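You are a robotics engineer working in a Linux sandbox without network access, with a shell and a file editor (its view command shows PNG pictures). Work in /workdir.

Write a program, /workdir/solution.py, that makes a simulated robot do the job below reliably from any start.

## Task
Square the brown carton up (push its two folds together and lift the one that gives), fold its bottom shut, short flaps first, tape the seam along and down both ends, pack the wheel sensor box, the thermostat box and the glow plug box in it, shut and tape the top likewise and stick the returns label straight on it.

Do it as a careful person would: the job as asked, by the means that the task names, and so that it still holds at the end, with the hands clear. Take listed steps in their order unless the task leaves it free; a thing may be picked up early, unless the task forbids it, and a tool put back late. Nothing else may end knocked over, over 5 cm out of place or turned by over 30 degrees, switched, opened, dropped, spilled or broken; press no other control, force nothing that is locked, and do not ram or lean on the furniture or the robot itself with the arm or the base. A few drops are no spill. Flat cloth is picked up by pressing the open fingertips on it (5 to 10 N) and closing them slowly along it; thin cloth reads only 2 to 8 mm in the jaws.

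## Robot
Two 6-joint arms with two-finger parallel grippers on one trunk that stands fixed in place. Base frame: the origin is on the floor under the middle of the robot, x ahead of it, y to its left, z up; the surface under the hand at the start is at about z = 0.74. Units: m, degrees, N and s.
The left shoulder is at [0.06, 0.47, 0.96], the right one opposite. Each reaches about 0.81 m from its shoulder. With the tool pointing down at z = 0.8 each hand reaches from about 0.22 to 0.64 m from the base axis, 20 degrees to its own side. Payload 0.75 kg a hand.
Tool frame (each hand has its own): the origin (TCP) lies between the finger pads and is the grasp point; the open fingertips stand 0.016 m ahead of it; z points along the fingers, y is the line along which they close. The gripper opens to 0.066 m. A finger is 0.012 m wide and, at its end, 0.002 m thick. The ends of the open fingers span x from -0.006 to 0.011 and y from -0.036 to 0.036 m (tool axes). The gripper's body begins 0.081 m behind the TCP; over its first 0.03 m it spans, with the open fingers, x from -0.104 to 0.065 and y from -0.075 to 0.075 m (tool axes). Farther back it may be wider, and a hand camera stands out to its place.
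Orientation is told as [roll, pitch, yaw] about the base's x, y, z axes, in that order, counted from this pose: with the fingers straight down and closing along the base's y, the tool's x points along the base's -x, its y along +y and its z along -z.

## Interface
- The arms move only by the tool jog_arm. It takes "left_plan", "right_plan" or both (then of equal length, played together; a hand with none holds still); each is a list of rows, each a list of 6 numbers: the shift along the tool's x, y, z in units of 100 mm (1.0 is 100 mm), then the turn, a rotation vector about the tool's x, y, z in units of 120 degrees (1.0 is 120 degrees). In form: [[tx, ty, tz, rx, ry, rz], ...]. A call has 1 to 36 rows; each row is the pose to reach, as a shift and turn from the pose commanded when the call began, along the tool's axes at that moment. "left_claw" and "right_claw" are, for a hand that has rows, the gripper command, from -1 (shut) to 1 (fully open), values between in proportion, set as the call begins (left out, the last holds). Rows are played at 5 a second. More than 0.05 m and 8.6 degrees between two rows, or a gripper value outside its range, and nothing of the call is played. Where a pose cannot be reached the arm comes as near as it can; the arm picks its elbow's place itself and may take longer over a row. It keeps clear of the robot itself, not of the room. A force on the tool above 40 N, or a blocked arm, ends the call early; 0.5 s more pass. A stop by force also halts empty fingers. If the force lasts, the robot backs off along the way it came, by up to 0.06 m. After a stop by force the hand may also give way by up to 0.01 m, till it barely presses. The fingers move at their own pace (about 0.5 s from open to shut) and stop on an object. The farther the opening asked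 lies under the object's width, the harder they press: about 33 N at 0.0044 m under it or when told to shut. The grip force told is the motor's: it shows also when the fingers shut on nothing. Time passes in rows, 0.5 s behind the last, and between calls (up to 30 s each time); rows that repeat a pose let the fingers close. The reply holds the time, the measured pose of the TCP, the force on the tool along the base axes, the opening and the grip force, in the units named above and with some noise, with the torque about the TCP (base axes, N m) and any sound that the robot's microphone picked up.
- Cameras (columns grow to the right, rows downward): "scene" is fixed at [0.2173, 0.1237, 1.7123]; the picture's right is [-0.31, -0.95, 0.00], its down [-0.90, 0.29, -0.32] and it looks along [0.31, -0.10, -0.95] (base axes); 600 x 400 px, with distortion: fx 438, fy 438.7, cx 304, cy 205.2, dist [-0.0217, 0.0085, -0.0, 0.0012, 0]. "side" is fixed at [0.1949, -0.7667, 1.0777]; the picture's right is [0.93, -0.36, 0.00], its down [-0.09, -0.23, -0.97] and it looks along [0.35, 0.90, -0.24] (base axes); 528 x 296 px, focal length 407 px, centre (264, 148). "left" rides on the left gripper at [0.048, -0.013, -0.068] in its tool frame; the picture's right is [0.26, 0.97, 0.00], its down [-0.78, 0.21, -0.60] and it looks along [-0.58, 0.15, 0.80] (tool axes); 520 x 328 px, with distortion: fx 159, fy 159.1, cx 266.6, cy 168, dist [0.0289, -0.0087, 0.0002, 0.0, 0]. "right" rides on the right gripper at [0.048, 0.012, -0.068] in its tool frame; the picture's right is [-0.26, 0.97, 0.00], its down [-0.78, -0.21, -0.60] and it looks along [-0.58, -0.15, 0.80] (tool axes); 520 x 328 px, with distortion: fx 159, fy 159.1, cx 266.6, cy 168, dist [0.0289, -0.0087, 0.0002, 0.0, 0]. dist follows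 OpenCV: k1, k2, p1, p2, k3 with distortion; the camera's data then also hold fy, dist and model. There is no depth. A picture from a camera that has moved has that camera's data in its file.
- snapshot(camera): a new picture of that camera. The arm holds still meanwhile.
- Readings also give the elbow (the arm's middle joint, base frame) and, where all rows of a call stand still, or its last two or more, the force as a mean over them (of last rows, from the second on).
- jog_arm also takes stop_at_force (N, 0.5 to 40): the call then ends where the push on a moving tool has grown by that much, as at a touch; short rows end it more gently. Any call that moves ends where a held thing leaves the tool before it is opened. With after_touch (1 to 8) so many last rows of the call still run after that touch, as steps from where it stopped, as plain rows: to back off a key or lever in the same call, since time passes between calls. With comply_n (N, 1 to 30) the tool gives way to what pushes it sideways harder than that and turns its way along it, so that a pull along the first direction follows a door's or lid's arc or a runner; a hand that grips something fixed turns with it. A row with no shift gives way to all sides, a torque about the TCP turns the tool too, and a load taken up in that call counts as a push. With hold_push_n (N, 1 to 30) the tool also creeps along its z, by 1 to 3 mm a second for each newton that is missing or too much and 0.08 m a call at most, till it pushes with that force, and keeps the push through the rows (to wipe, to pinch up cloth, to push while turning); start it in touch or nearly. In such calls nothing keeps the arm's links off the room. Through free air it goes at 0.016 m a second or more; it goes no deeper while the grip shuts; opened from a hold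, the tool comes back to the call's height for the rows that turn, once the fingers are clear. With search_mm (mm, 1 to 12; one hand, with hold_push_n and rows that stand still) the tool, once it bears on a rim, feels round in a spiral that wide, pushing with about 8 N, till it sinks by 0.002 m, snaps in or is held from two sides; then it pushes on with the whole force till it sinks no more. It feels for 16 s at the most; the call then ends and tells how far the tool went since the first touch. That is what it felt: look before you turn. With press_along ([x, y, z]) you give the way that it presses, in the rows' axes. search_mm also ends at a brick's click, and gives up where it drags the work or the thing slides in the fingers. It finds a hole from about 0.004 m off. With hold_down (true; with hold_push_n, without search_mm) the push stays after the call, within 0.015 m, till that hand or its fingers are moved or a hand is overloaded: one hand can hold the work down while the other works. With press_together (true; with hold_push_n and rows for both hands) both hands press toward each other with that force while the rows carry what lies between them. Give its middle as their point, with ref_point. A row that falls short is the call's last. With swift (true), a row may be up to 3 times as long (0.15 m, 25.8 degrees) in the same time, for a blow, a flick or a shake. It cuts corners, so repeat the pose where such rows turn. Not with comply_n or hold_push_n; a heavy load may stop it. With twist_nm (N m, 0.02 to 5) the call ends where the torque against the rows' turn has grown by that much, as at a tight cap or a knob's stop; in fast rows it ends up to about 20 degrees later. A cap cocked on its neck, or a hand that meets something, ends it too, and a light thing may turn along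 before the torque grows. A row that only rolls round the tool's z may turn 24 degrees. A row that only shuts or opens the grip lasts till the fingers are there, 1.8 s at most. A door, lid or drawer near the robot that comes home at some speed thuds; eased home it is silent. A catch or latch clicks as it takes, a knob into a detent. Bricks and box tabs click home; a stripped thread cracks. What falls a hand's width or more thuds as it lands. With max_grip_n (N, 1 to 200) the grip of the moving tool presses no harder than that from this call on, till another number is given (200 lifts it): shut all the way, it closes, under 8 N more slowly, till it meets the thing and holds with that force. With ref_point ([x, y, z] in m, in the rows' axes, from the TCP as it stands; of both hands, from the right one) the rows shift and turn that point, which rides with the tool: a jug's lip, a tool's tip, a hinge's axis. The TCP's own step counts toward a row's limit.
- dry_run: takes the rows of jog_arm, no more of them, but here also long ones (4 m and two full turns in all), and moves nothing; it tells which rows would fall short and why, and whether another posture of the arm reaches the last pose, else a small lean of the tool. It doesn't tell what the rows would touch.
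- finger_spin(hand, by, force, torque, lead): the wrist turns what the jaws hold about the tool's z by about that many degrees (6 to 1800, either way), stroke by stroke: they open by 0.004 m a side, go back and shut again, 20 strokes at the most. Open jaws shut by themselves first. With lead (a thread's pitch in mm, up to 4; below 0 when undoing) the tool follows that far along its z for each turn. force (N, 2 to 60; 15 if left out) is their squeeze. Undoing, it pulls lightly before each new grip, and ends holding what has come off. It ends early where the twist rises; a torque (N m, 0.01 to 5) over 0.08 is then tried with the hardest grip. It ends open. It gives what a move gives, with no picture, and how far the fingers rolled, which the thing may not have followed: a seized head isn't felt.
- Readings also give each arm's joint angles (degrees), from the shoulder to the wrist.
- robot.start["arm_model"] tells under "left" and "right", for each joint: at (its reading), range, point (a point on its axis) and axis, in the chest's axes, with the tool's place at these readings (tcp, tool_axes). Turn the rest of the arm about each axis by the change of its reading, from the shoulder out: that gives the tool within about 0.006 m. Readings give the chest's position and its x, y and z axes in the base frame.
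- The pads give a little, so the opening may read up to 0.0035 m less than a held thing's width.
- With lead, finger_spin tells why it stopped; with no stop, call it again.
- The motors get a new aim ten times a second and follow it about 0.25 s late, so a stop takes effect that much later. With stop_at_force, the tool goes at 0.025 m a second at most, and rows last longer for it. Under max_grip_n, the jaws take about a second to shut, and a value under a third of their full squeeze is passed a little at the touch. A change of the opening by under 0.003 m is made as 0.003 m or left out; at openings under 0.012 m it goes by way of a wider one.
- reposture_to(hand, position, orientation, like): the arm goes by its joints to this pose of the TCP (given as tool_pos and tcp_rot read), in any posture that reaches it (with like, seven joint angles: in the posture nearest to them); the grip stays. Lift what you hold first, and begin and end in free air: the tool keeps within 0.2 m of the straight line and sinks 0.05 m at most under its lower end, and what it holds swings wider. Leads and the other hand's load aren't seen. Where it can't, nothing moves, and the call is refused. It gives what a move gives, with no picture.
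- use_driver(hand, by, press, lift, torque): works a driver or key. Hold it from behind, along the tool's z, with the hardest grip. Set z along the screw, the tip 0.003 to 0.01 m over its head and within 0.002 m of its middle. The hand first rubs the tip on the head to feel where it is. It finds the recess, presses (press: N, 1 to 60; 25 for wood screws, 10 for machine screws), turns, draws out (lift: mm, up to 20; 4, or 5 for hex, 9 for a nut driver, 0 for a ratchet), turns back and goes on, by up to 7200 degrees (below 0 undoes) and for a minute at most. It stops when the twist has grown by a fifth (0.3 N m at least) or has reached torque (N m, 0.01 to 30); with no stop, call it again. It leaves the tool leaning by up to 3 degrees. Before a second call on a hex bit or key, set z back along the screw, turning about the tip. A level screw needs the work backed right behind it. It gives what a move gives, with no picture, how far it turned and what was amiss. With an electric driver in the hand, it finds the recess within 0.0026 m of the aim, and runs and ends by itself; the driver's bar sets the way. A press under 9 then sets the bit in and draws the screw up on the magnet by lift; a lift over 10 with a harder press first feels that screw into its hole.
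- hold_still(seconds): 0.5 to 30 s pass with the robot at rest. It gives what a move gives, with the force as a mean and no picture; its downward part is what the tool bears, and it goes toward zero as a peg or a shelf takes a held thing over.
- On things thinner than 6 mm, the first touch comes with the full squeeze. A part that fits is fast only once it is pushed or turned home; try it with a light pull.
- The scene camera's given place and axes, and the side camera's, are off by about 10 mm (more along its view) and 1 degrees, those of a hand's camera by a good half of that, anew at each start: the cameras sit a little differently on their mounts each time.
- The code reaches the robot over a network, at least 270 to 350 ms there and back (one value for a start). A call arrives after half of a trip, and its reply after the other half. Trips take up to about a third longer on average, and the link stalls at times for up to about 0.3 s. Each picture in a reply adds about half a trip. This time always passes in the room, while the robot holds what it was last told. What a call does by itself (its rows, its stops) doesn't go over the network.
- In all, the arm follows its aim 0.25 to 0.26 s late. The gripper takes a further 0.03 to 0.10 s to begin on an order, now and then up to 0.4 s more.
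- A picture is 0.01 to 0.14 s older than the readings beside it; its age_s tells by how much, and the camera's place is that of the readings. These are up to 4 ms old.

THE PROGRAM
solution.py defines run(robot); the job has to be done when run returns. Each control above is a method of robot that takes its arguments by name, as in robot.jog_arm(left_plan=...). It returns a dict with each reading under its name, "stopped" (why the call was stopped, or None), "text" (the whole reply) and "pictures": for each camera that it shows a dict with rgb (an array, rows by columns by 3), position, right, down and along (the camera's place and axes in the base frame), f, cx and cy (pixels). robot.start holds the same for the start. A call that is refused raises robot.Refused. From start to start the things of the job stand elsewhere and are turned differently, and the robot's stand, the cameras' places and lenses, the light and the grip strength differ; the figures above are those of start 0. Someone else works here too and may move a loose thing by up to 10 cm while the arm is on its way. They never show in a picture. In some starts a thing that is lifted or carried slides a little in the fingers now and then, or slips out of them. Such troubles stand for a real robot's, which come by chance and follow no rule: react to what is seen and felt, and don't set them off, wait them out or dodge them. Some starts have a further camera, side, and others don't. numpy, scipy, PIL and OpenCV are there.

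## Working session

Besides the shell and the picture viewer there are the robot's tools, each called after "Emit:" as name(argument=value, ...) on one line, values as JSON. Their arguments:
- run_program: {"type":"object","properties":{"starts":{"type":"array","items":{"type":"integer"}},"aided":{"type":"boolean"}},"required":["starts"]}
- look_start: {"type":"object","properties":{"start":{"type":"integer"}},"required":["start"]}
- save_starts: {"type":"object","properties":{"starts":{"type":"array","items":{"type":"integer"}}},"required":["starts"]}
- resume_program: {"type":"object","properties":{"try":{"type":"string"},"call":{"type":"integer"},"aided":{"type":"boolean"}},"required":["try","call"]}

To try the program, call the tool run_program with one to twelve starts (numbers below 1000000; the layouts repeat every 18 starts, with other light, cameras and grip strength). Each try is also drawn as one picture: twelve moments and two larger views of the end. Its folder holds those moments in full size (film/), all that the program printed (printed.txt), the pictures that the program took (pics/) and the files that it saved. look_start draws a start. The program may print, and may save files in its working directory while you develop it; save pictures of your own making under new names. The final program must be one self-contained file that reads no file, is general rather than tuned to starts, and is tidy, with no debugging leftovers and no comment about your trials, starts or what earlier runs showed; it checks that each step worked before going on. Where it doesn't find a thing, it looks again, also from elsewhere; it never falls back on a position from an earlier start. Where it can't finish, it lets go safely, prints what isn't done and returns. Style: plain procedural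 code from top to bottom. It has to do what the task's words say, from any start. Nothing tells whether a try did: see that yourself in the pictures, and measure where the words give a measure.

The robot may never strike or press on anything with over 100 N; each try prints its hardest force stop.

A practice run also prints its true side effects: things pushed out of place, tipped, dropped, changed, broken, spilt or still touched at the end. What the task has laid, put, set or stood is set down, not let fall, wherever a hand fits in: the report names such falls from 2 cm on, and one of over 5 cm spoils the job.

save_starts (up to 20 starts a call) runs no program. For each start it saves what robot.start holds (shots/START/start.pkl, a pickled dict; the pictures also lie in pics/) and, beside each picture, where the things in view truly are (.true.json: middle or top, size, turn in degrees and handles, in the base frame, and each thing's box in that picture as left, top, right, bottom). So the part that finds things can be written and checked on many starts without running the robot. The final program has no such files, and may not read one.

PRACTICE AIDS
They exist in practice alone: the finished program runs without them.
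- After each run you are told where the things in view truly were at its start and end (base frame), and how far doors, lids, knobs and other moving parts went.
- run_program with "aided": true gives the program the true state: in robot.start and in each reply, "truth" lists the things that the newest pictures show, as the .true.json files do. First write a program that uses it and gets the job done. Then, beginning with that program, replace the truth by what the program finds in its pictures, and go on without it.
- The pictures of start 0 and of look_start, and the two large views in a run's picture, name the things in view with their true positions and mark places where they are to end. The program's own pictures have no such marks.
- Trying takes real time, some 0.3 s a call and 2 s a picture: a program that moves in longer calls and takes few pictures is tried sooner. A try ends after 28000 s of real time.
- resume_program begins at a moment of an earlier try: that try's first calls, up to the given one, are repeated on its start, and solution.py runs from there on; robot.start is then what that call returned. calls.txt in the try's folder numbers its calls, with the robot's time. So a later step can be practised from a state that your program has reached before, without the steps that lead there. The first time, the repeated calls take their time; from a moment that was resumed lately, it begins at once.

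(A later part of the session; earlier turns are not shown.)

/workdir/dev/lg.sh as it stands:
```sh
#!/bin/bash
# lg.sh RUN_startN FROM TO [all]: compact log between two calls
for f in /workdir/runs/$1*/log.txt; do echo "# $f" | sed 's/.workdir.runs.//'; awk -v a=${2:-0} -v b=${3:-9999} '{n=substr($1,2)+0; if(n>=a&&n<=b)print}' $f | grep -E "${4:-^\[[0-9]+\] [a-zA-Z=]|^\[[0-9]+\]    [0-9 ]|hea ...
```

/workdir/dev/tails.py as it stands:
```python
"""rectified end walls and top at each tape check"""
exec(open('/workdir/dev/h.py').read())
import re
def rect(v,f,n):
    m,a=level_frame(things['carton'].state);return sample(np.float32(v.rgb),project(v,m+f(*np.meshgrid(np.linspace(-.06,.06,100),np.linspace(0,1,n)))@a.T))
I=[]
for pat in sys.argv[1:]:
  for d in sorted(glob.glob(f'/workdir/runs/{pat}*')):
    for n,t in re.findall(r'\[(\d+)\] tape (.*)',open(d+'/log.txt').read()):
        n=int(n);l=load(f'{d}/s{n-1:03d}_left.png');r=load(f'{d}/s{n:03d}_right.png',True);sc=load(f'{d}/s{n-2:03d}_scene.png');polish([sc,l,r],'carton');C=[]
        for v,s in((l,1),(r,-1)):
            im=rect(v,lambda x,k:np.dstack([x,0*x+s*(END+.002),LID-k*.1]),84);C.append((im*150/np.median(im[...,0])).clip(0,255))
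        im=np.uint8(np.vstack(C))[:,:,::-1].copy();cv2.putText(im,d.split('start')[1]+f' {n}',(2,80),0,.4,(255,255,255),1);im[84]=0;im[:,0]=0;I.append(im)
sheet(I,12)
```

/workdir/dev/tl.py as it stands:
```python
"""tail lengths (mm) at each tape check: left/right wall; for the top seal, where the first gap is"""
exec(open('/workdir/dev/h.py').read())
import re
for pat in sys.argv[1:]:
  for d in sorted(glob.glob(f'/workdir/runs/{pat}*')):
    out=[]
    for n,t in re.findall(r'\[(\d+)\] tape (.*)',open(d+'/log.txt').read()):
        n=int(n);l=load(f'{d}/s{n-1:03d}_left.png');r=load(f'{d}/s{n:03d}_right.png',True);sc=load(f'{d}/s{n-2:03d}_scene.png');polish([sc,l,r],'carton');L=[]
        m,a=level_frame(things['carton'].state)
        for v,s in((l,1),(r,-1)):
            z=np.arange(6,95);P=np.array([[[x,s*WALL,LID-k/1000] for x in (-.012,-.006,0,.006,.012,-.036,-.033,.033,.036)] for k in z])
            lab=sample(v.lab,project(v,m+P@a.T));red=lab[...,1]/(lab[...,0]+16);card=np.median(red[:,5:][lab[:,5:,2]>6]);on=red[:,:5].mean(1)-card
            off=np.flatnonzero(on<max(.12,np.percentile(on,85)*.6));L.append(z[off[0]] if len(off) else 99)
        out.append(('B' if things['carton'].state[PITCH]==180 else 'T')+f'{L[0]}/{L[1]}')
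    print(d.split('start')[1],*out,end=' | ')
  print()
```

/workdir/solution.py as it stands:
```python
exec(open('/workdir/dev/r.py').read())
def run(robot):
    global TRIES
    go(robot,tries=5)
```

```bash
cd /workdir; python3 dev/tl.py 118; dev/lg.sh 118_start285 440 495 "start_tape|end_tape|draw_tape|tape \[|in hand" | grep -v travel | sed 's/seal:271>//; s/>guide_roller:163//' | cut -c1-120; dev/lg.sh 118_start293 150 207 "start_tape|end_tape|draw_tape|tape \[|in hand" | grep -v travel | sed 's/seal:271>//; s/>guide_roller:163//'| cut -c1-120 | head -24;  python3 dev/tails.py 118
```

```text
285 B58/59 T6/99 T6/99 T99/99 | 286 B58/61 T99/99 | 287 B62/63 T99/99 | 288 B61/61 T99/99 | 289 B61/61 T99/99 | 290 B62/61 T99/99 | 291 B41/62 T62/99 | 292 B59/58 T99/99 | 293 B6/60 B6/58 B60/59 T99/99 | 294 B61/62 T99/99 | 295 B62/62 T99/94 | 296 B60/61 T99/94 | 
# 118_start285/log.txt
[443] in hand gun (2,0,27) (0,9,-0) true-est (-8,-8,-2) yaw 7 tilt 98
[444] . draw_tape:206>start_tape:171 rF=(8,2,-8) o=22.0
[449] in hand gun (2,-0,21) (-0,7,360) true-est (-4,-10,-3) yaw -10 tilt 98
[451] . draw_tape:211 lF=(0,1,-4) o=48.3
[452] . draw_tape:212 lF=(-10,6,-1) o=0.0
[453] . draw_tape:213 lF=(-0,3,12) o=0.0
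[457] in hand gun (1,-0,2) (0,1,1) true-est (-1,-7,-1) yaw 0 tilt 89
[458] . draw_tape:217 rF=(0,-14,-2) o=20.8
[459] . draw_tape:218>end_tape:184 rF=(0,-10,-1) o=20.8
[460] . draw_tape:218>end_tape:187 rF=(-4,-8,-1) o=25.5
[461] . draw_tape:218>end_tape:188 rF=(-2,18,-9) o=25.7
[462] . draw_tape:218>end_tape:191 rF=(0,1,-9) o=24.0 heard: snap
[463] . draw_tape:218>end_tape:184 rF=(1,-11,-1) o=23.8
[464] . draw_tape:218>end_tape:187 rF=(-4,-8,0) o=27.0
[465] . draw_tape:218>end_tape:188 rF=(-3,14,-9) o=27.0
[466] . draw_tape:218>end_tape:191 rF=(0,4,-9) o=24.3
[467] . draw_tape:218>end_tape:184 rF=(1,-15,-0) o=24.0
[469] . draw_tape:218>end_tape:188 rF=(-5,18,-10) o=27.2
[470] . draw_tape:218>end_tape:188 rF=(-5,18,-9) o=27.2
[471] . draw_tape:218>end_tape:195 rF=(-5,16,-10) o=27.5
[472] . draw_tape:218>end_tape:195 rF=(-4,17,-8) o=27.5 heard: snap
[473] . draw_tape:218>end_tape:196 rF=(2,12,-5) o=21.5
[474] . draw_tape:218>end_tape:196 rF=(6,10,-6) o=21.3
[475] . draw_tape:219 lF=(-1,0,-4) o=0.0
[491] tape [np.float64(0.65), np.float64(1.0), np.float64(1.0)]
# 118_start293/log.txt
[160] in hand gun (3,0,-2) (0,0,-0) true-est (-7,-5,-2) yaw 6 tilt 89
[161] . draw_tape:206>start_tape:171 rF=(10,3,-8) o=21.8
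[166] in hand gun (6,-0,4) (-0,2,360) true-est (-4,-5,-0) yaw -3 tilt 92
[168] . draw_tape:211 lF=(0,0,-5) o=47.7
[169] . draw_tape:212 lF=(-9,6,-1) o=0.0
[170] . draw_tape:213 lF=(2,4,17) o=0.0
[172] . draw_tape:215 rF=(-1,-9,-4) o=21.8
[174] in hand gun (-1,0,-5) (0,-2,0) true-est (-7,-6,2) yaw -2 tilt 88
[175] . draw_tape:217 rF=(0,-12,-3) o=21.8
[176] . draw_tape:218>end_tape:184 rF=(1,2,0) o=21.8
[177] . draw_tape:218>end_tape:187 rF=(-2,6,-0) o=24.8
[178] . draw_tape:218>end_tape:188 rF=(-1,13,-8) o=24.8
[179] . draw_tape:218>end_tape:191 rF=(-0,1,-9) o=25.2 heard: snap
[180] . draw_tape:218>end_tape:184 rF=(0,-11,-2) o=24.8
[182] . draw_tape:218>end_tape:188 rF=(-3,13,-7) o=25.5
[183] . draw_tape:218>end_tape:195 rF=(-1,14,-8) o=25.5
[184] . draw_tape:218>end_tape:195 rF=(-4,14,-7) o=25.5 heard: snap
[185] . draw_tape:218>end_tape:196 rF=(1,10,-4) o=24.1
[186] . draw_tape:218>end_tape:196 rF=(5,9,-4) o=23.7
[187] . draw_tape:219 lF=(0,-0,-4) o=0.0
[203] tape [np.float64(0.55), np.float64(1.0), np.float64(1.0)]
```

View /workdir/v/a.png

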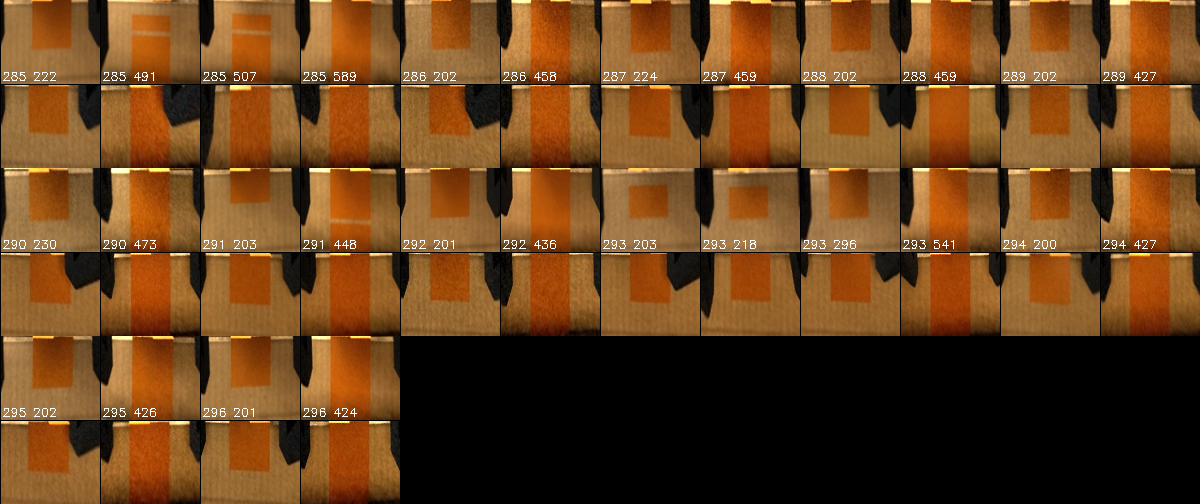

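```bash
cd /workdir && cat dev/build.sh && dev/build.sh && wc -l solution.py && python3 -c "import ast;ast.parse(open('solution.py').read())"
```

```text
#!/bin/bash
# concatenate src into solution.py
cd /workdir; python3 - <<'PY'
import glob
open('solution.py','w').write('\n\n\n'.join(open(f).read().strip('\n') for f in sorted(glob.glob('src/*.py')))+'\n')
PY
python3 -m py_compile solution.py && wc -l solution.py
1955 solution.py
1955 solution.py
```

Emit:
run_program(starts=[300,301,302,303,304,305,306,307,308,309,310,311])

```text
start 300: the program ran to its end; ended at 1313 s after 489 calls; force stops 0; side effects: none; picture: runs/119_start300/film.png
truly, at the start (base frame, m): brown carton middle [0.48, 0.065, 0.742], turned -90.0 degrees; wheel sensor box middle [0.428, 0.38, 0.758], turned -163.0 degrees; brown carton inside top [0.435, 0.065, 0.828], turned -90.0 degrees; thermostat box middle [0.455, 0.254, 0.76], turned 81.0 degrees; glow plug box middle [0.575, 0.259, 0.754], turned -76.0 degrees; returns label middle [0.405, -0.33, 0.815], turned -90.0 degrees; brown carton back bottom flap middle [0.386, -0.105, 0.752], turned to 0.0 degrees (shut 90.0, open 0.0); brown carton right bottom flap middle [0.39, -0.14, 0.745], turned to -0.0 degrees (shut 90.0, open 0.0); brown carton front bottom flap middle [0.386, 0.065, 0.742], turned to 0.0 degrees (shut 90.0, open 0.0); brown carton back wall middle [0.48, -0.105, 0.752], turned to 178.0 degrees (shut 90.0, open 0.0); brown carton left bottom flap middle [0.39, 0.1, 0.749], turned to 0.0 degrees (shut 90.0, open 0.0); brown carton left wall middle [0.48, 0.1, 0.749], turned to 2.0 degrees (shut 90.0, open 0.0); brown carton back top flap middle [0.574, -0.105, 0.752], turned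 to 0.0 degrees (shut 90.0, open 0.0); brown carton right top flap middle [0.57, -0.14, 0.745], turned to -0.0 degrees (shut 90.0, open 0.0); brown carton front top flap middle [0.574, 0.065, 0.742], turned to 0.0 degrees (shut 90.0, open 0.0); brown carton left top flap middle [0.57, 0.1, 0.749], turned to 0.0 degrees (shut 90.0, open 0.0)
truly, at the end (base frame, m): brown carton middle [0.505, -0.002, 0.792], turned -53.0 degrees; wheel sensor box middle [0.391, -0.092, 0.765], turned -53.0 degrees; brown carton inside top [0.436, -0.054, 0.748], turned -53.0 degrees; thermostat box middle [0.484, -0.023, 0.765], turned -53.0 degrees; glow plug box middle [0.437, -0.057, 0.761], turned -52.0 degrees; returns label middle [0.404, -0.082, 0.845], turned -143.0 degrees; label feeder middle [0.431, -0.33, 0.777], turned -90.0 degrees; brown carton back wall middle [0.369, -0.109, 0.792], turned to 91.3 degrees (shut 90.0, open 0.0); red tape gun middle [0.622, -0.426, 0.769], turned -96.0 degrees; brown carton back top flap middle [0.403, -0.083, 0.843], turned to 90.2 degrees (shut 90.0, open 0.0)
truly, parts that move: brown carton back bottom flap turns from 90 (shut) to 0 (open) degrees: 0 at the start, 0 to 90.3 on the way, 90 at the end; brown carton right bottom flap turns from 90 (shut) to 0 (open) degrees: -0 at the start, -0.9 to 146.6 on the way, 89.7 at the end; brown carton front bottom flap turns from 90 (shut) to 0 (open) degrees: 0 at the start, -0.6 to 90.3 on the way, 90 at the end; brown carton back wall turns from 90 (shut) to 0 (open) degrees: 178 at the start, 45 to 178 on the way, 91.3 at the end; brown carton left bottom flap turns from 90 (shut) to 0 (open) degrees: 0 at the start, -0.8 to 153.3 on the way, 89.7 at the end; brown carton left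 wall turns from 90 (shut) to 0 (open) degrees: 2 at the start, 2 to 135 on the way, 88.7 at the end; brown carton back top flap turns from 90 (shut) to 0 (open) degrees: 0 at the start, -3.3 to 90.3 on the way, 90.2 at the end; brown carton right top flap turns from 90 (shut) to 0 (open) degrees: -0 at the start, -0 to 146.7 on the way, 89.9 at the end
Trouble while packing the glow plug box: stopped in row 4 (left hand): the held thing left the tool; the commanded pose is now the measured one.
The carton is packed, taped and labelled.

start 301: the program ran to its end; ended at 1343 s after 502 calls; force stops 0; side effects: none; picture: runs/119_start301/film.png
truly, at the start (base frame, m): wheel sensor box middle [0.371, 0.366, 0.758], turned -170.0 degrees; brown carton inside top [0.435, 0.065, 0.828], turned -90.0 degrees; thermostat box middle [0.494, 0.252, 0.76], turned -161.0 degrees; glow plug box middle [0.635, 0.346, 0.754], turned -85.0 degrees; returns label middle [0.405, -0.33, 0.815], turned -90.0 degrees; brown carton back bottom flap middle [0.386, -0.105, 0.752], turned to 0.0 degrees (shut 90.0, open 0.0); brown carton front bottom flap middle [0.386, 0.065, 0.742], turned to 0.0 degrees (shut 90.0, open 0.0); brown carton back wall middle [0.48, -0.105, 0.752], turned to 178.0 degrees (shut 90.0, open 0.0); brown carton left bottom flap middle [0.39, 0.1, 0.749], turned to 0.0 degrees (shut 90.0, open 0.0); brown carton left wall middle [0.48, 0.1, 0.749], turned to 2.0 degrees (shut 90.0, open 0.0); brown carton back top flap middle [0.574, -0.105, 0.752], turned to 0.0 degrees (shut 90.0, open 0.0); brown carton right top flap middle [0.57, -0.14, 0.745], turned to -0.0 degrees (shut 90.0, open 0.0); brown carton front top flap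 middle [0.574, 0.065, 0.742], turned to 0.0 degrees (shut 90.0, open 0.0); brown carton left top flap middle [0.57, 0.1, 0.749], turned to 0.0 degrees (shut 90.0, open 0.0); label feeder middle [0.431, -0.33, 0.777], turned -90.0 degrees
truly, at the end (base frame, m): brown carton middle [0.505, 0.008, 0.792], turned -54.0 degrees; wheel sensor box middle [0.394, -0.076, 0.765], turned 126.0 degrees; brown carton inside top [0.435, -0.043, 0.748], turned -54.0 degrees; thermostat box middle [0.481, -0.016, 0.765], turned 125.0 degrees; glow plug box middle [0.435, -0.046, 0.761], turned -54.0 degrees; returns label middle [0.403, -0.075, 0.846], turned -143.0 degrees; label feeder middle [0.431, -0.33, 0.777], turned -90.0 degrees; brown carton back wall middle [0.369, -0.099, 0.792], turned to 92.2 degrees (shut 90.0, open 0.0)
truly, parts that move: brown carton back bottom flap turns from 90 (shut) to 0 (open) degrees: 0 at the start, 0 to 90.3 on the way, 90 at the end; brown carton front bottom flap turns from 90 (shut) to 0 (open) degrees: 0 at the start, 0 to 90.3 on the way, 90 at the end; brown carton back wall turns from 90 (shut) to 0 (open) degrees: 178 at the start, 45.3 to 178 on the way, 92.2 at the end; brown carton left bottom flap turns from 90 (shut) to 0 (open) degrees: 0 at the start, -2.4 to 152.9 on the way, 89.7 at the end; brown carton left wall turns from 90 (shut) to 0 (open) degrees: 2 at the start, 2 to 134.7 on the way, 87.8 at the end; brown carton back top flap turns from 90 (shut) to 0 (open) degrees: 0 at the start, -2.8 to 90.3 on the way, 90.2 at the end; brown carton right top flap turns from 90 (shut) to 0 (open) degrees: -0 at the start, -0.1 to 146.7 on the way, 89.9 at the end; brown carton front top flap turns from 90 (shut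) to 0 (open) degrees: 0 at the start, 0 to 90.3 on the way, 90.2 at the end
The carton is packed, taped and labelled.

start 302: the program ran to its end; ended at 1258 s after 485 calls; force stops 0; side effects: none; picture: runs/119_start302/film.png
truly, at the start (base frame, m): wheel sensor box middle [0.401, 0.36, 0.758], turned -11.0 degrees; brown carton inside top [0.427, 0.053, 0.828], turned -95.0 degrees; thermostat box middle [0.42, 0.247, 0.76], turned 171.0 degrees; glow plug box middle [0.532, 0.362, 0.754], turned -124.0 degrees; returns label middle [0.415, -0.321, 0.815], turned -92.0 degrees; brown carton left bottom flap middle [0.385, 0.092, 0.749], turned to 0.0 degrees (shut 90.0, open 0.0); brown carton back bottom flap middle [0.362, -0.111, 0.752], turned to 0.0 degrees (shut 90.0, open 0.0); brown carton front bottom flap middle [0.378, 0.058, 0.742], turned to 0.0 degrees (shut 90.0, open 0.0); brown carton left wall middle [0.475, 0.084, 0.749], turned to 2.0 degrees (shut 90.0, open 0.0); brown carton right bottom flap middle [0.363, -0.147, 0.745], turned to -0.0 degrees (shut 90.0, open 0.0); brown carton back wall middle [0.455, -0.12, 0.752], turned to 178.0 degrees (shut 90.0, open 0.0); brown carton right wall middle [0.452, -0.155, 0.745], turned to 2.0 degrees (shut 90.0, open 0.0); brown carton left top flap middle [0.564, 0.075, 0.749], turned to 0.0 degrees (shut 90.0, open 0.0); brown carton front top flap middle [0.565, 0.04, 0.742], turned to 0.0 degrees (shut 90.0, open 0.0); brown carton back top flap middle [0.549, -0.129, 0.752], turned to 0.0 degrees (shut 90.0, open 0.0); label feeder middle [0.441, -0.322, 0.777], turned -92.0 degrees
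truly, at the end (base frame, m): brown carton middle [0.506, 0.001, 0.792], turned -52.0 degrees; wheel sensor box middle [0.397, -0.089, 0.765], turned -52.0 degrees; brown carton inside top [0.438, -0.053, 0.748], turned -52.0 degrees; thermostat box middle [0.483, -0.025, 0.765], turned 128.0 degrees; glow plug box middle [0.437, -0.056, 0.761], turned 128.0 degrees; returns label middle [0.404, -0.084, 0.845], turned -142.0 degrees; label feeder middle [0.441, -0.322, 0.777], turned -92.0 degrees; brown carton back wall middle [0.373, -0.111, 0.792], turned to 92.2 degrees (shut 90.0, open 0.0); brown carton back top flap middle [0.407, -0.085, 0.843], turned to 90.2 degrees (shut 90.0, open 0.0)
truly, parts that move: brown carton left bottom flap turns from 90 (shut) to 0 (open) degrees: 0 at the start, -0.8 to 153 on the way, 89.7 at the end; brown carton back bottom flap turns from 90 (shut) to 0 (open) degrees: 0 at the start, 0 to 90.3 on the way, 90 at the end; brown carton front bottom flap turns from 90 (shut) to 0 (open) degrees: 0 at the start, -0.5 to 90.3 on the way, 90 at the end; brown carton left wall turns from 90 (shut) to 0 (open) degrees: 2 at the start, 2 to 134.6 on the way, 87.8 at the end; brown carton right bottom flap turns from 90 (shut) to 0 (open) degrees: -0 at the start, -0.5 to 147.1 on the way, 89.7 at the end; brown carton back wall turns from 90 (shut) to 0 (open) degrees: 178 at the start, 45.4 to 178 on the way, 92.2 at the end; brown carton right wall turns from 90 (shut) to 0 (open) degrees: 2 at the start, 2 to 134.6 on the way, 87.8 at the end; brown carton left top flap turns from 90 (shut) to 0 (open) degrees: 0 at the start, -0.7 to 151.1 on the way, 91.9 at the end
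The carton is packed, taped and labelled.

start 303: the program ran to its end; ended at 1313 s after 483 calls; force stops 2, the hardest at 43 N; side effects: returns gun on the floor; picture: runs/119_start303/film.png
truly, at the start (base frame, m): wheel sensor box middle [0.404, 0.362, 0.758], turned 173.0 degrees; brown carton inside top [0.435, 0.065, 0.828], turned -90.0 degrees; thermostat box middle [0.462, 0.237, 0.76], turned 87.0 degrees; glow plug box middle [0.627, 0.277, 0.754], turned -83.0 degrees; returns label middle [0.405, -0.33, 0.815], turned -90.0 degrees; brown carton left bottom flap middle [0.39, 0.1, 0.749], turned to 0.0 degrees (shut 90.0, open 0.0); brown carton back bottom flap middle [0.386, -0.105, 0.752], turned to 0.0 degrees (shut 90.0, open 0.0); brown carton front bottom flap middle [0.386, 0.065, 0.742], turned to 0.0 degrees (shut 90.0, open 0.0); brown carton left wall middle [0.48, 0.1, 0.749], turned to 2.0 degrees (shut 90.0, open 0.0); brown carton back wall middle [0.48, -0.105, 0.752], turned to 178.0 degrees (shut 90.0, open 0.0); brown carton left top flap middle [0.57, 0.1, 0.749], turned to 0.0 degrees (shut 90.0, open 0.0); brown carton front top flap middle [0.574, 0.065, 0.742], turned to 0.0 degrees (shut 90.0, open 0.0); brown carton back top flap middle [0.574, -0.105, 0.752], turned to 0.0 degrees (shut 90.0, open 0.0); label feeder middle [0.431, -0.33, 0.777], turned -90.0 degrees
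truly, at the end (base frame, m): brown carton middle [0.505, 0.006, 0.792], turned -54.0 degrees; wheel sensor box middle [0.394, -0.081, 0.765], turned 125.0 degrees; brown carton inside top [0.435, -0.045, 0.748], turned -54.0 degrees; thermostat box middle [0.477, -0.014, 0.765], turned -54.0 degrees; glow plug box middle [0.434, -0.049, 0.761], turned -54.0 degrees; returns label middle [0.405, -0.33, 0.815], turned -90.0 degrees; label feeder middle [0.431, -0.33, 0.777], turned -90.0 degrees; brown carton back top flap middle [0.396, -0.081, 0.869], turned to 53.4 degrees (shut 90.0, open 0.0); brown carton back wall middle [0.368, -0.101, 0.792], turned to 92.2 degrees (shut 90.0, open 0.0)
truly, parts that move: brown carton left bottom flap turns from 90 (shut) to 0 (open) degrees: 0 at the start, -3 to 153.1 on the way, 89.7 at the end; brown carton back bottom flap turns from 90 (shut) to 0 (open) degrees: 0 at the start, 0 to 90.3 on the way, 90 at the end; brown carton front bottom flap turns from 90 (shut) to 0 (open) degrees: 0 at the start, -0.2 to 90.3 on the way, 90 at the end; brown carton left wall turns from 90 (shut) to 0 (open) degrees: 2 at the start, 2 to 135 on the way, 87.8 at the end; brown carton back wall turns from 90 (shut) to 0 (open) degrees: 178 at the start, 45 to 178 on the way, 92.2 at the end; brown carton left top flap turns from 90 (shut) to 0 (open) degrees: 0 at the start, -0.9 to 152 on the way, 92.6 at the end; brown carton front top flap turns from 90 (shut) to 0 (open) degrees: 0 at the start, -0.3 to 90.3 on the way, 53.4 at the end; brown carton back top flap turns from 90 (shut) to 0 (open) degrees: 0 at the start, -3.3 to 90.3 on the way, 53.4 at the end
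Trouble while shutting and taping the top: stopped in row 1 (right hand): the force on the tool passed its limit at 40 N (the readings are from after the stop); the commanded pose is now the measured one.
Trouble while shutting and taping the top: stopped in row 1 (right hand): the force on the tool passed its limit at 43 N (the readings are from after the stop); the commanded pose is now the measured one.
Trouble while shutting and taping the top: the gun is not found.
Trouble while shutting and taping the top: the gun is not found.
Trouble while shutting and taping the top: the gun is not found.
Trouble while shutting and taping the top: the gun is not found.
Trouble while shutting and taping the top: the gun is not found.
Not done: shutting and taping the top, sticking the label on, taking the hands clear

start 304: the program ran to its end; ended at 1289 s after 477 calls; force stops 0; side effects: none; picture: runs/119_start304/film.png
truly, at the start (base frame, m): wheel sensor box middle [0.377, 0.229, 0.758], turned 0.0 degrees; brown carton inside top [0.435, 0.065, 0.828], turned -90.0 degrees; thermostat box middle [0.437, 0.324, 0.76], turned -152.0 degrees; glow plug box middle [0.59, 0.281, 0.754], turned -174.0 degrees; returns label middle [0.405, -0.33, 0.815], turned -90.0 degrees; brown carton back bottom flap middle [0.386, -0.105, 0.752], turned to 0.0 degrees (shut 90.0, open 0.0); brown carton right bottom flap middle [0.39, -0.14, 0.745], turned to -0.0 degrees (shut 90.0, open 0.0); brown carton back wall middle [0.48, -0.105, 0.752], turned to 178.0 degrees (shut 90.0, open 0.0); brown carton front bottom flap middle [0.386, 0.065, 0.742], turned to 0.0 degrees (shut 90.0, open 0.0); brown carton left bottom flap middle [0.39, 0.1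, 0.749], turned to 0.0 degrees (shut 90.0, open 0.0); label feeder middle [0.431, -0.33, 0.777], turned -90.0 degrees; brown carton back top flap middle [0.574, -0.105, 0.752], turned to 0.0 degrees (shut 90.0, open 0.0); brown carton right top flap middle [0.57, -0.14, 0.745], turned to -0.0 degrees (shut 90.0, open 0.0); brown carton left wall middle [0.48, 0.1, 0.749], turned to 2.0 degrees (shut 90.0, open 0.0); brown carton front top flap middle [0.574, 0.065, 0.742], turned to 0.0 degrees (shut 90.0, open 0.0); brown carton left top flap middle [0.57, 0.1, 0.749], turned to 0.0 degrees (shut 90.0, open 0.0)
truly, at the end (base frame, m): brown carton middle [0.498, 0.012, 0.792], turned -52.0 degrees; wheel sensor box middle [0.386, -0.076, 0.765], turned -51.0 degrees; brown carton inside top [0.429, -0.041, 0.748], turned -52.0 degrees; thermostat box middle [0.475, -0.014, 0.765], turned 127.0 degrees; glow plug box middle [0.429, -0.044, 0.761], turned 128.0 degrees; returns label middle [0.398, -0.073, 0.845], turned -144.0 degrees; label feeder middle [0.431, -0.33, 0.777], turned -90.0 degrees; brown carton back wall middle [0.364, -0.099, 0.792], turned to 92.2 degrees (shut 90.0, open 0.0); red tape gun middle [0.621, -0.435, 0.769], turned -98.0 degrees
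truly, parts that move: brown carton back bottom flap turns from 90 (shut) to 0 (open) degrees: 0 at the start, -0.8 to 90.3 on the way, 90 at the end; brown carton right bottom flap turns from 90 (shut) to 0 (open) degrees: -0 at the start, -0.5 to 146.6 on the way, 89.7 at the end; brown carton back wall turns from 90 (shut) to 0 (open) degrees: 178 at the start, 45 to 178 on the way, 92.2 at the end; brown carton front bottom flap turns from 90 (shut) to 0 (open) degrees: 0 at the start, -2.3 to 90.3 on the way, 90 at the end; brown carton left bottom flap turns from 90 (shut) to 0 (open) degrees: 0 at the start, -0.4 to 152.9 on the way, 89.7 at the end; brown carton back top flap turns from 90 (shut) to 0 (open) degrees: 0 at the start, -2.8 to 90.3 on the way, 90.2 at the end; brown carton right top flap turns from 90 (shut) to 0 (open) degrees: -0 at the start, -0.8 to 146.7 on the way, 90 at the end; brown carton left wall turns from 90 (shut) to 0 (open) degrees: 2 at the start, 2 to 135 on the way, 87.8 at the end
The carton is packed, taped and labelled.

start 305: the program ran to its end; ended at 1566 s after 593 calls; force stops 0; side effects: none; picture: runs/119_start305/film.png
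truly, at the start (base frame, m): brown carton middle [0.48, 0.065, 0.742], turned -90.0 degrees; wheel sensor box middle [0.37, 0.302, 0.758], turned 10.0 degrees; brown carton inside top [0.435, 0.065, 0.828], turned -90.0 degrees; thermostat box middle [0.47, 0.275, 0.76], turned -96.0 degrees; glow plug box middle [0.594, 0.353, 0.754], turned 111.0 degrees; returns label middle [0.405, -0.33, 0.815], turned -90.0 degrees; brown carton back bottom flap middle [0.386, -0.105, 0.752], turned to 0.0 degrees (shut 90.0, open 0.0); brown carton front bottom flap middle [0.386, 0.065, 0.742], turned to 0.0 degrees (shut 90.0, open 0.0); brown carton left bottom flap middle [0.39, 0.1, 0.749], turned to 0.0 degrees (shut 90.0, open 0.0); brown carton back wall middle [0.48, -0.105, 0.752], turned to 178.0 degrees (shut 90.0, open 0.0); brown carton left wall middle [0.48, 0.1, 0.749], turned to 2.0 degrees (shut 90.0, open 0.0); brown carton back top flap middle [0.574, -0.105, 0.752], turned to 0.0 degrees (shut 90.0, open 0.0); brown carton front top flap middle [0.574, 0.065, 0.742], turned to 0.0 degrees (shut 90.0, open 0.0); brown carton right top flap middle [0.57, -0.14, 0.745], turned to -0.0 degrees (shut 90.0, open 0.0); brown carton left top flap middle [0.57, 0.1, 0.749], turned to 0.0 degrees (shut 90.0, open 0.0); label feeder middle [0.431, -0.33, 0.777], turned -90.0 degrees
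truly, at the end (base frame, m): brown carton middle [0.511, 0.005, 0.792], turned -54.0 degrees; wheel sensor box middle [0.398, -0.082, 0.765], turned -54.0 degrees; brown carton inside top [0.441, -0.045, 0.748], turned -54.0 degrees; thermostat box middle [0.482, -0.013, 0.765], turned 127.0 degrees; glow plug box middle [0.441, -0.05, 0.761], turned 126.0 degrees; returns label middle [0.408, -0.075, 0.845], turned -145.0 degrees; label feeder middle [0.431, -0.33, 0.777], turned -90.0 degrees; brown carton back wall middle [0.374, -0.102, 0.792], turned to 92.2 degrees (shut 90.0, open 0.0); red tape gun middle [0.616, -0.444, 0.769], turned -99.0 degrees
truly, parts that move: brown carton back bottom flap turns from 90 (shut) to 0 (open) degrees: 0 at the start, -0.9 to 90.3 on the way, 90 at the end; brown carton front bottom flap turns from 90 (shut) to 0 (open) degrees: 0 at the start, -0.9 to 90.3 on the way, 90 at the end; brown carton left bottom flap turns from 90 (shut) to 0 (open) degrees: 0 at the start, -0.8 to 153.3 on the way, 89.7 at the end; brown carton back wall turns from 90 (shut) to 0 (open) degrees: 178 at the start, 46.8 to 178 on the way, 92.2 at the end; brown carton left wall turns from 90 (shut) to 0 (open) degrees: 2 at the start, 2 to 133.2 on the way, 87.8 at the end; brown carton back top flap turns from 90 (shut) to 0 (open) degrees: 0 at the start, -2.7 to 90.3 on the way, 90.2 at the end; brown carton front top flap turns from 90 (shut) to 0 (open) degrees: 0 at the start, -0.9 to 90.3 on the way, 90.2 at the end; brown carton right top flap turns from 90 (shut) to 0 (open) degrees: -0 at the start, -0.3 to 147 on the way, 89.9 at the end
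Trouble while packing the thermostat box: stopped in row 4 (left hand): the held thing left the tool; the commanded pose is now the measured one.
Trouble while shutting and taping the top: the tape does not lie all along the seam and down both ends.
The carton is packed, taped and labelled.

start 306: the program ran to its end; ended at 1289 s after 476 calls; force stops 0; side effects: none; picture: runs/119_start306/film.png
truly, at the start (base frame, m): brown carton middle [0.48, 0.065, 0.742], turned -90.0 degrees; wheel sensor box middle [0.374, 0.247, 0.758], turned -177.0 degrees; brown carton inside top [0.435, 0.065, 0.828], turned -90.0 degrees; thermostat box middle [0.511, 0.342, 0.76], turned -53.0 degrees; glow plug box middle [0.623, 0.282, 0.754], turned 59.0 degrees; returns label middle [0.405, -0.33, 0.815], turned -90.0 degrees; brown carton back bottom flap middle [0.386, -0.105, 0.752], turned to 0.0 degrees (shut 90.0, open 0.0); brown carton back wall middle [0.48, -0.105, 0.752], turned to 178.0 degrees (shut 90.0, open 0.0); brown carton front bottom flap middle [0.386, 0.065, 0.742], turned to 0.0 degrees (shut 90.0, open 0.0); brown carton left bottom flap middle [0.39, 0.1, 0.749], turned to 0.0 degrees (shut 90.0, open 0.0); brown carton left wall middle [0.48, 0.1, 0.749], turned to 2.0 degrees (shut 90.0, open 0.0); brown carton back top flap middle [0.574, -0.105, 0.752], turned to 0.0 degrees (shut 90.0, open 0.0); label feeder middle [0.431, -0.33, 0.777], turned -90.0 degrees; brown carton right top flap middle [0.57, -0.14, 0.745], turned to -0.0 degrees (shut 90.0, open 0.0); brown carton left top flap middle [0.57, 0.1, 0.749], turned to 0.0 degrees (shut 90.0, open 0.0); brown carton front top flap middle [0.574, 0.065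, 0.742], turned to 0.0 degrees (shut 90.0, open 0.0)
truly, at the end (base frame, m): brown carton middle [0.514, 0.004, 0.792], turned -54.0 degrees; wheel sensor box middle [0.402, -0.081, 0.765], turned 126.0 degrees; brown carton inside top [0.444, -0.047, 0.748], turned -54.0 degrees; thermostat box middle [0.484, -0.014, 0.765], turned -53.0 degrees; glow plug box middle [0.446, -0.052, 0.761], turned -54.0 degrees; returns label middle [0.41, -0.073, 0.845], turned -143.0 degrees; label feeder middle [0.431, -0.33, 0.777], turned -90.0 degrees; brown carton back wall middle [0.377, -0.104, 0.792], turned to 92.2 degrees (shut 90.0, open 0.0); red tape gun middle [0.621, -0.414, 0.769], turned -96.0 degrees
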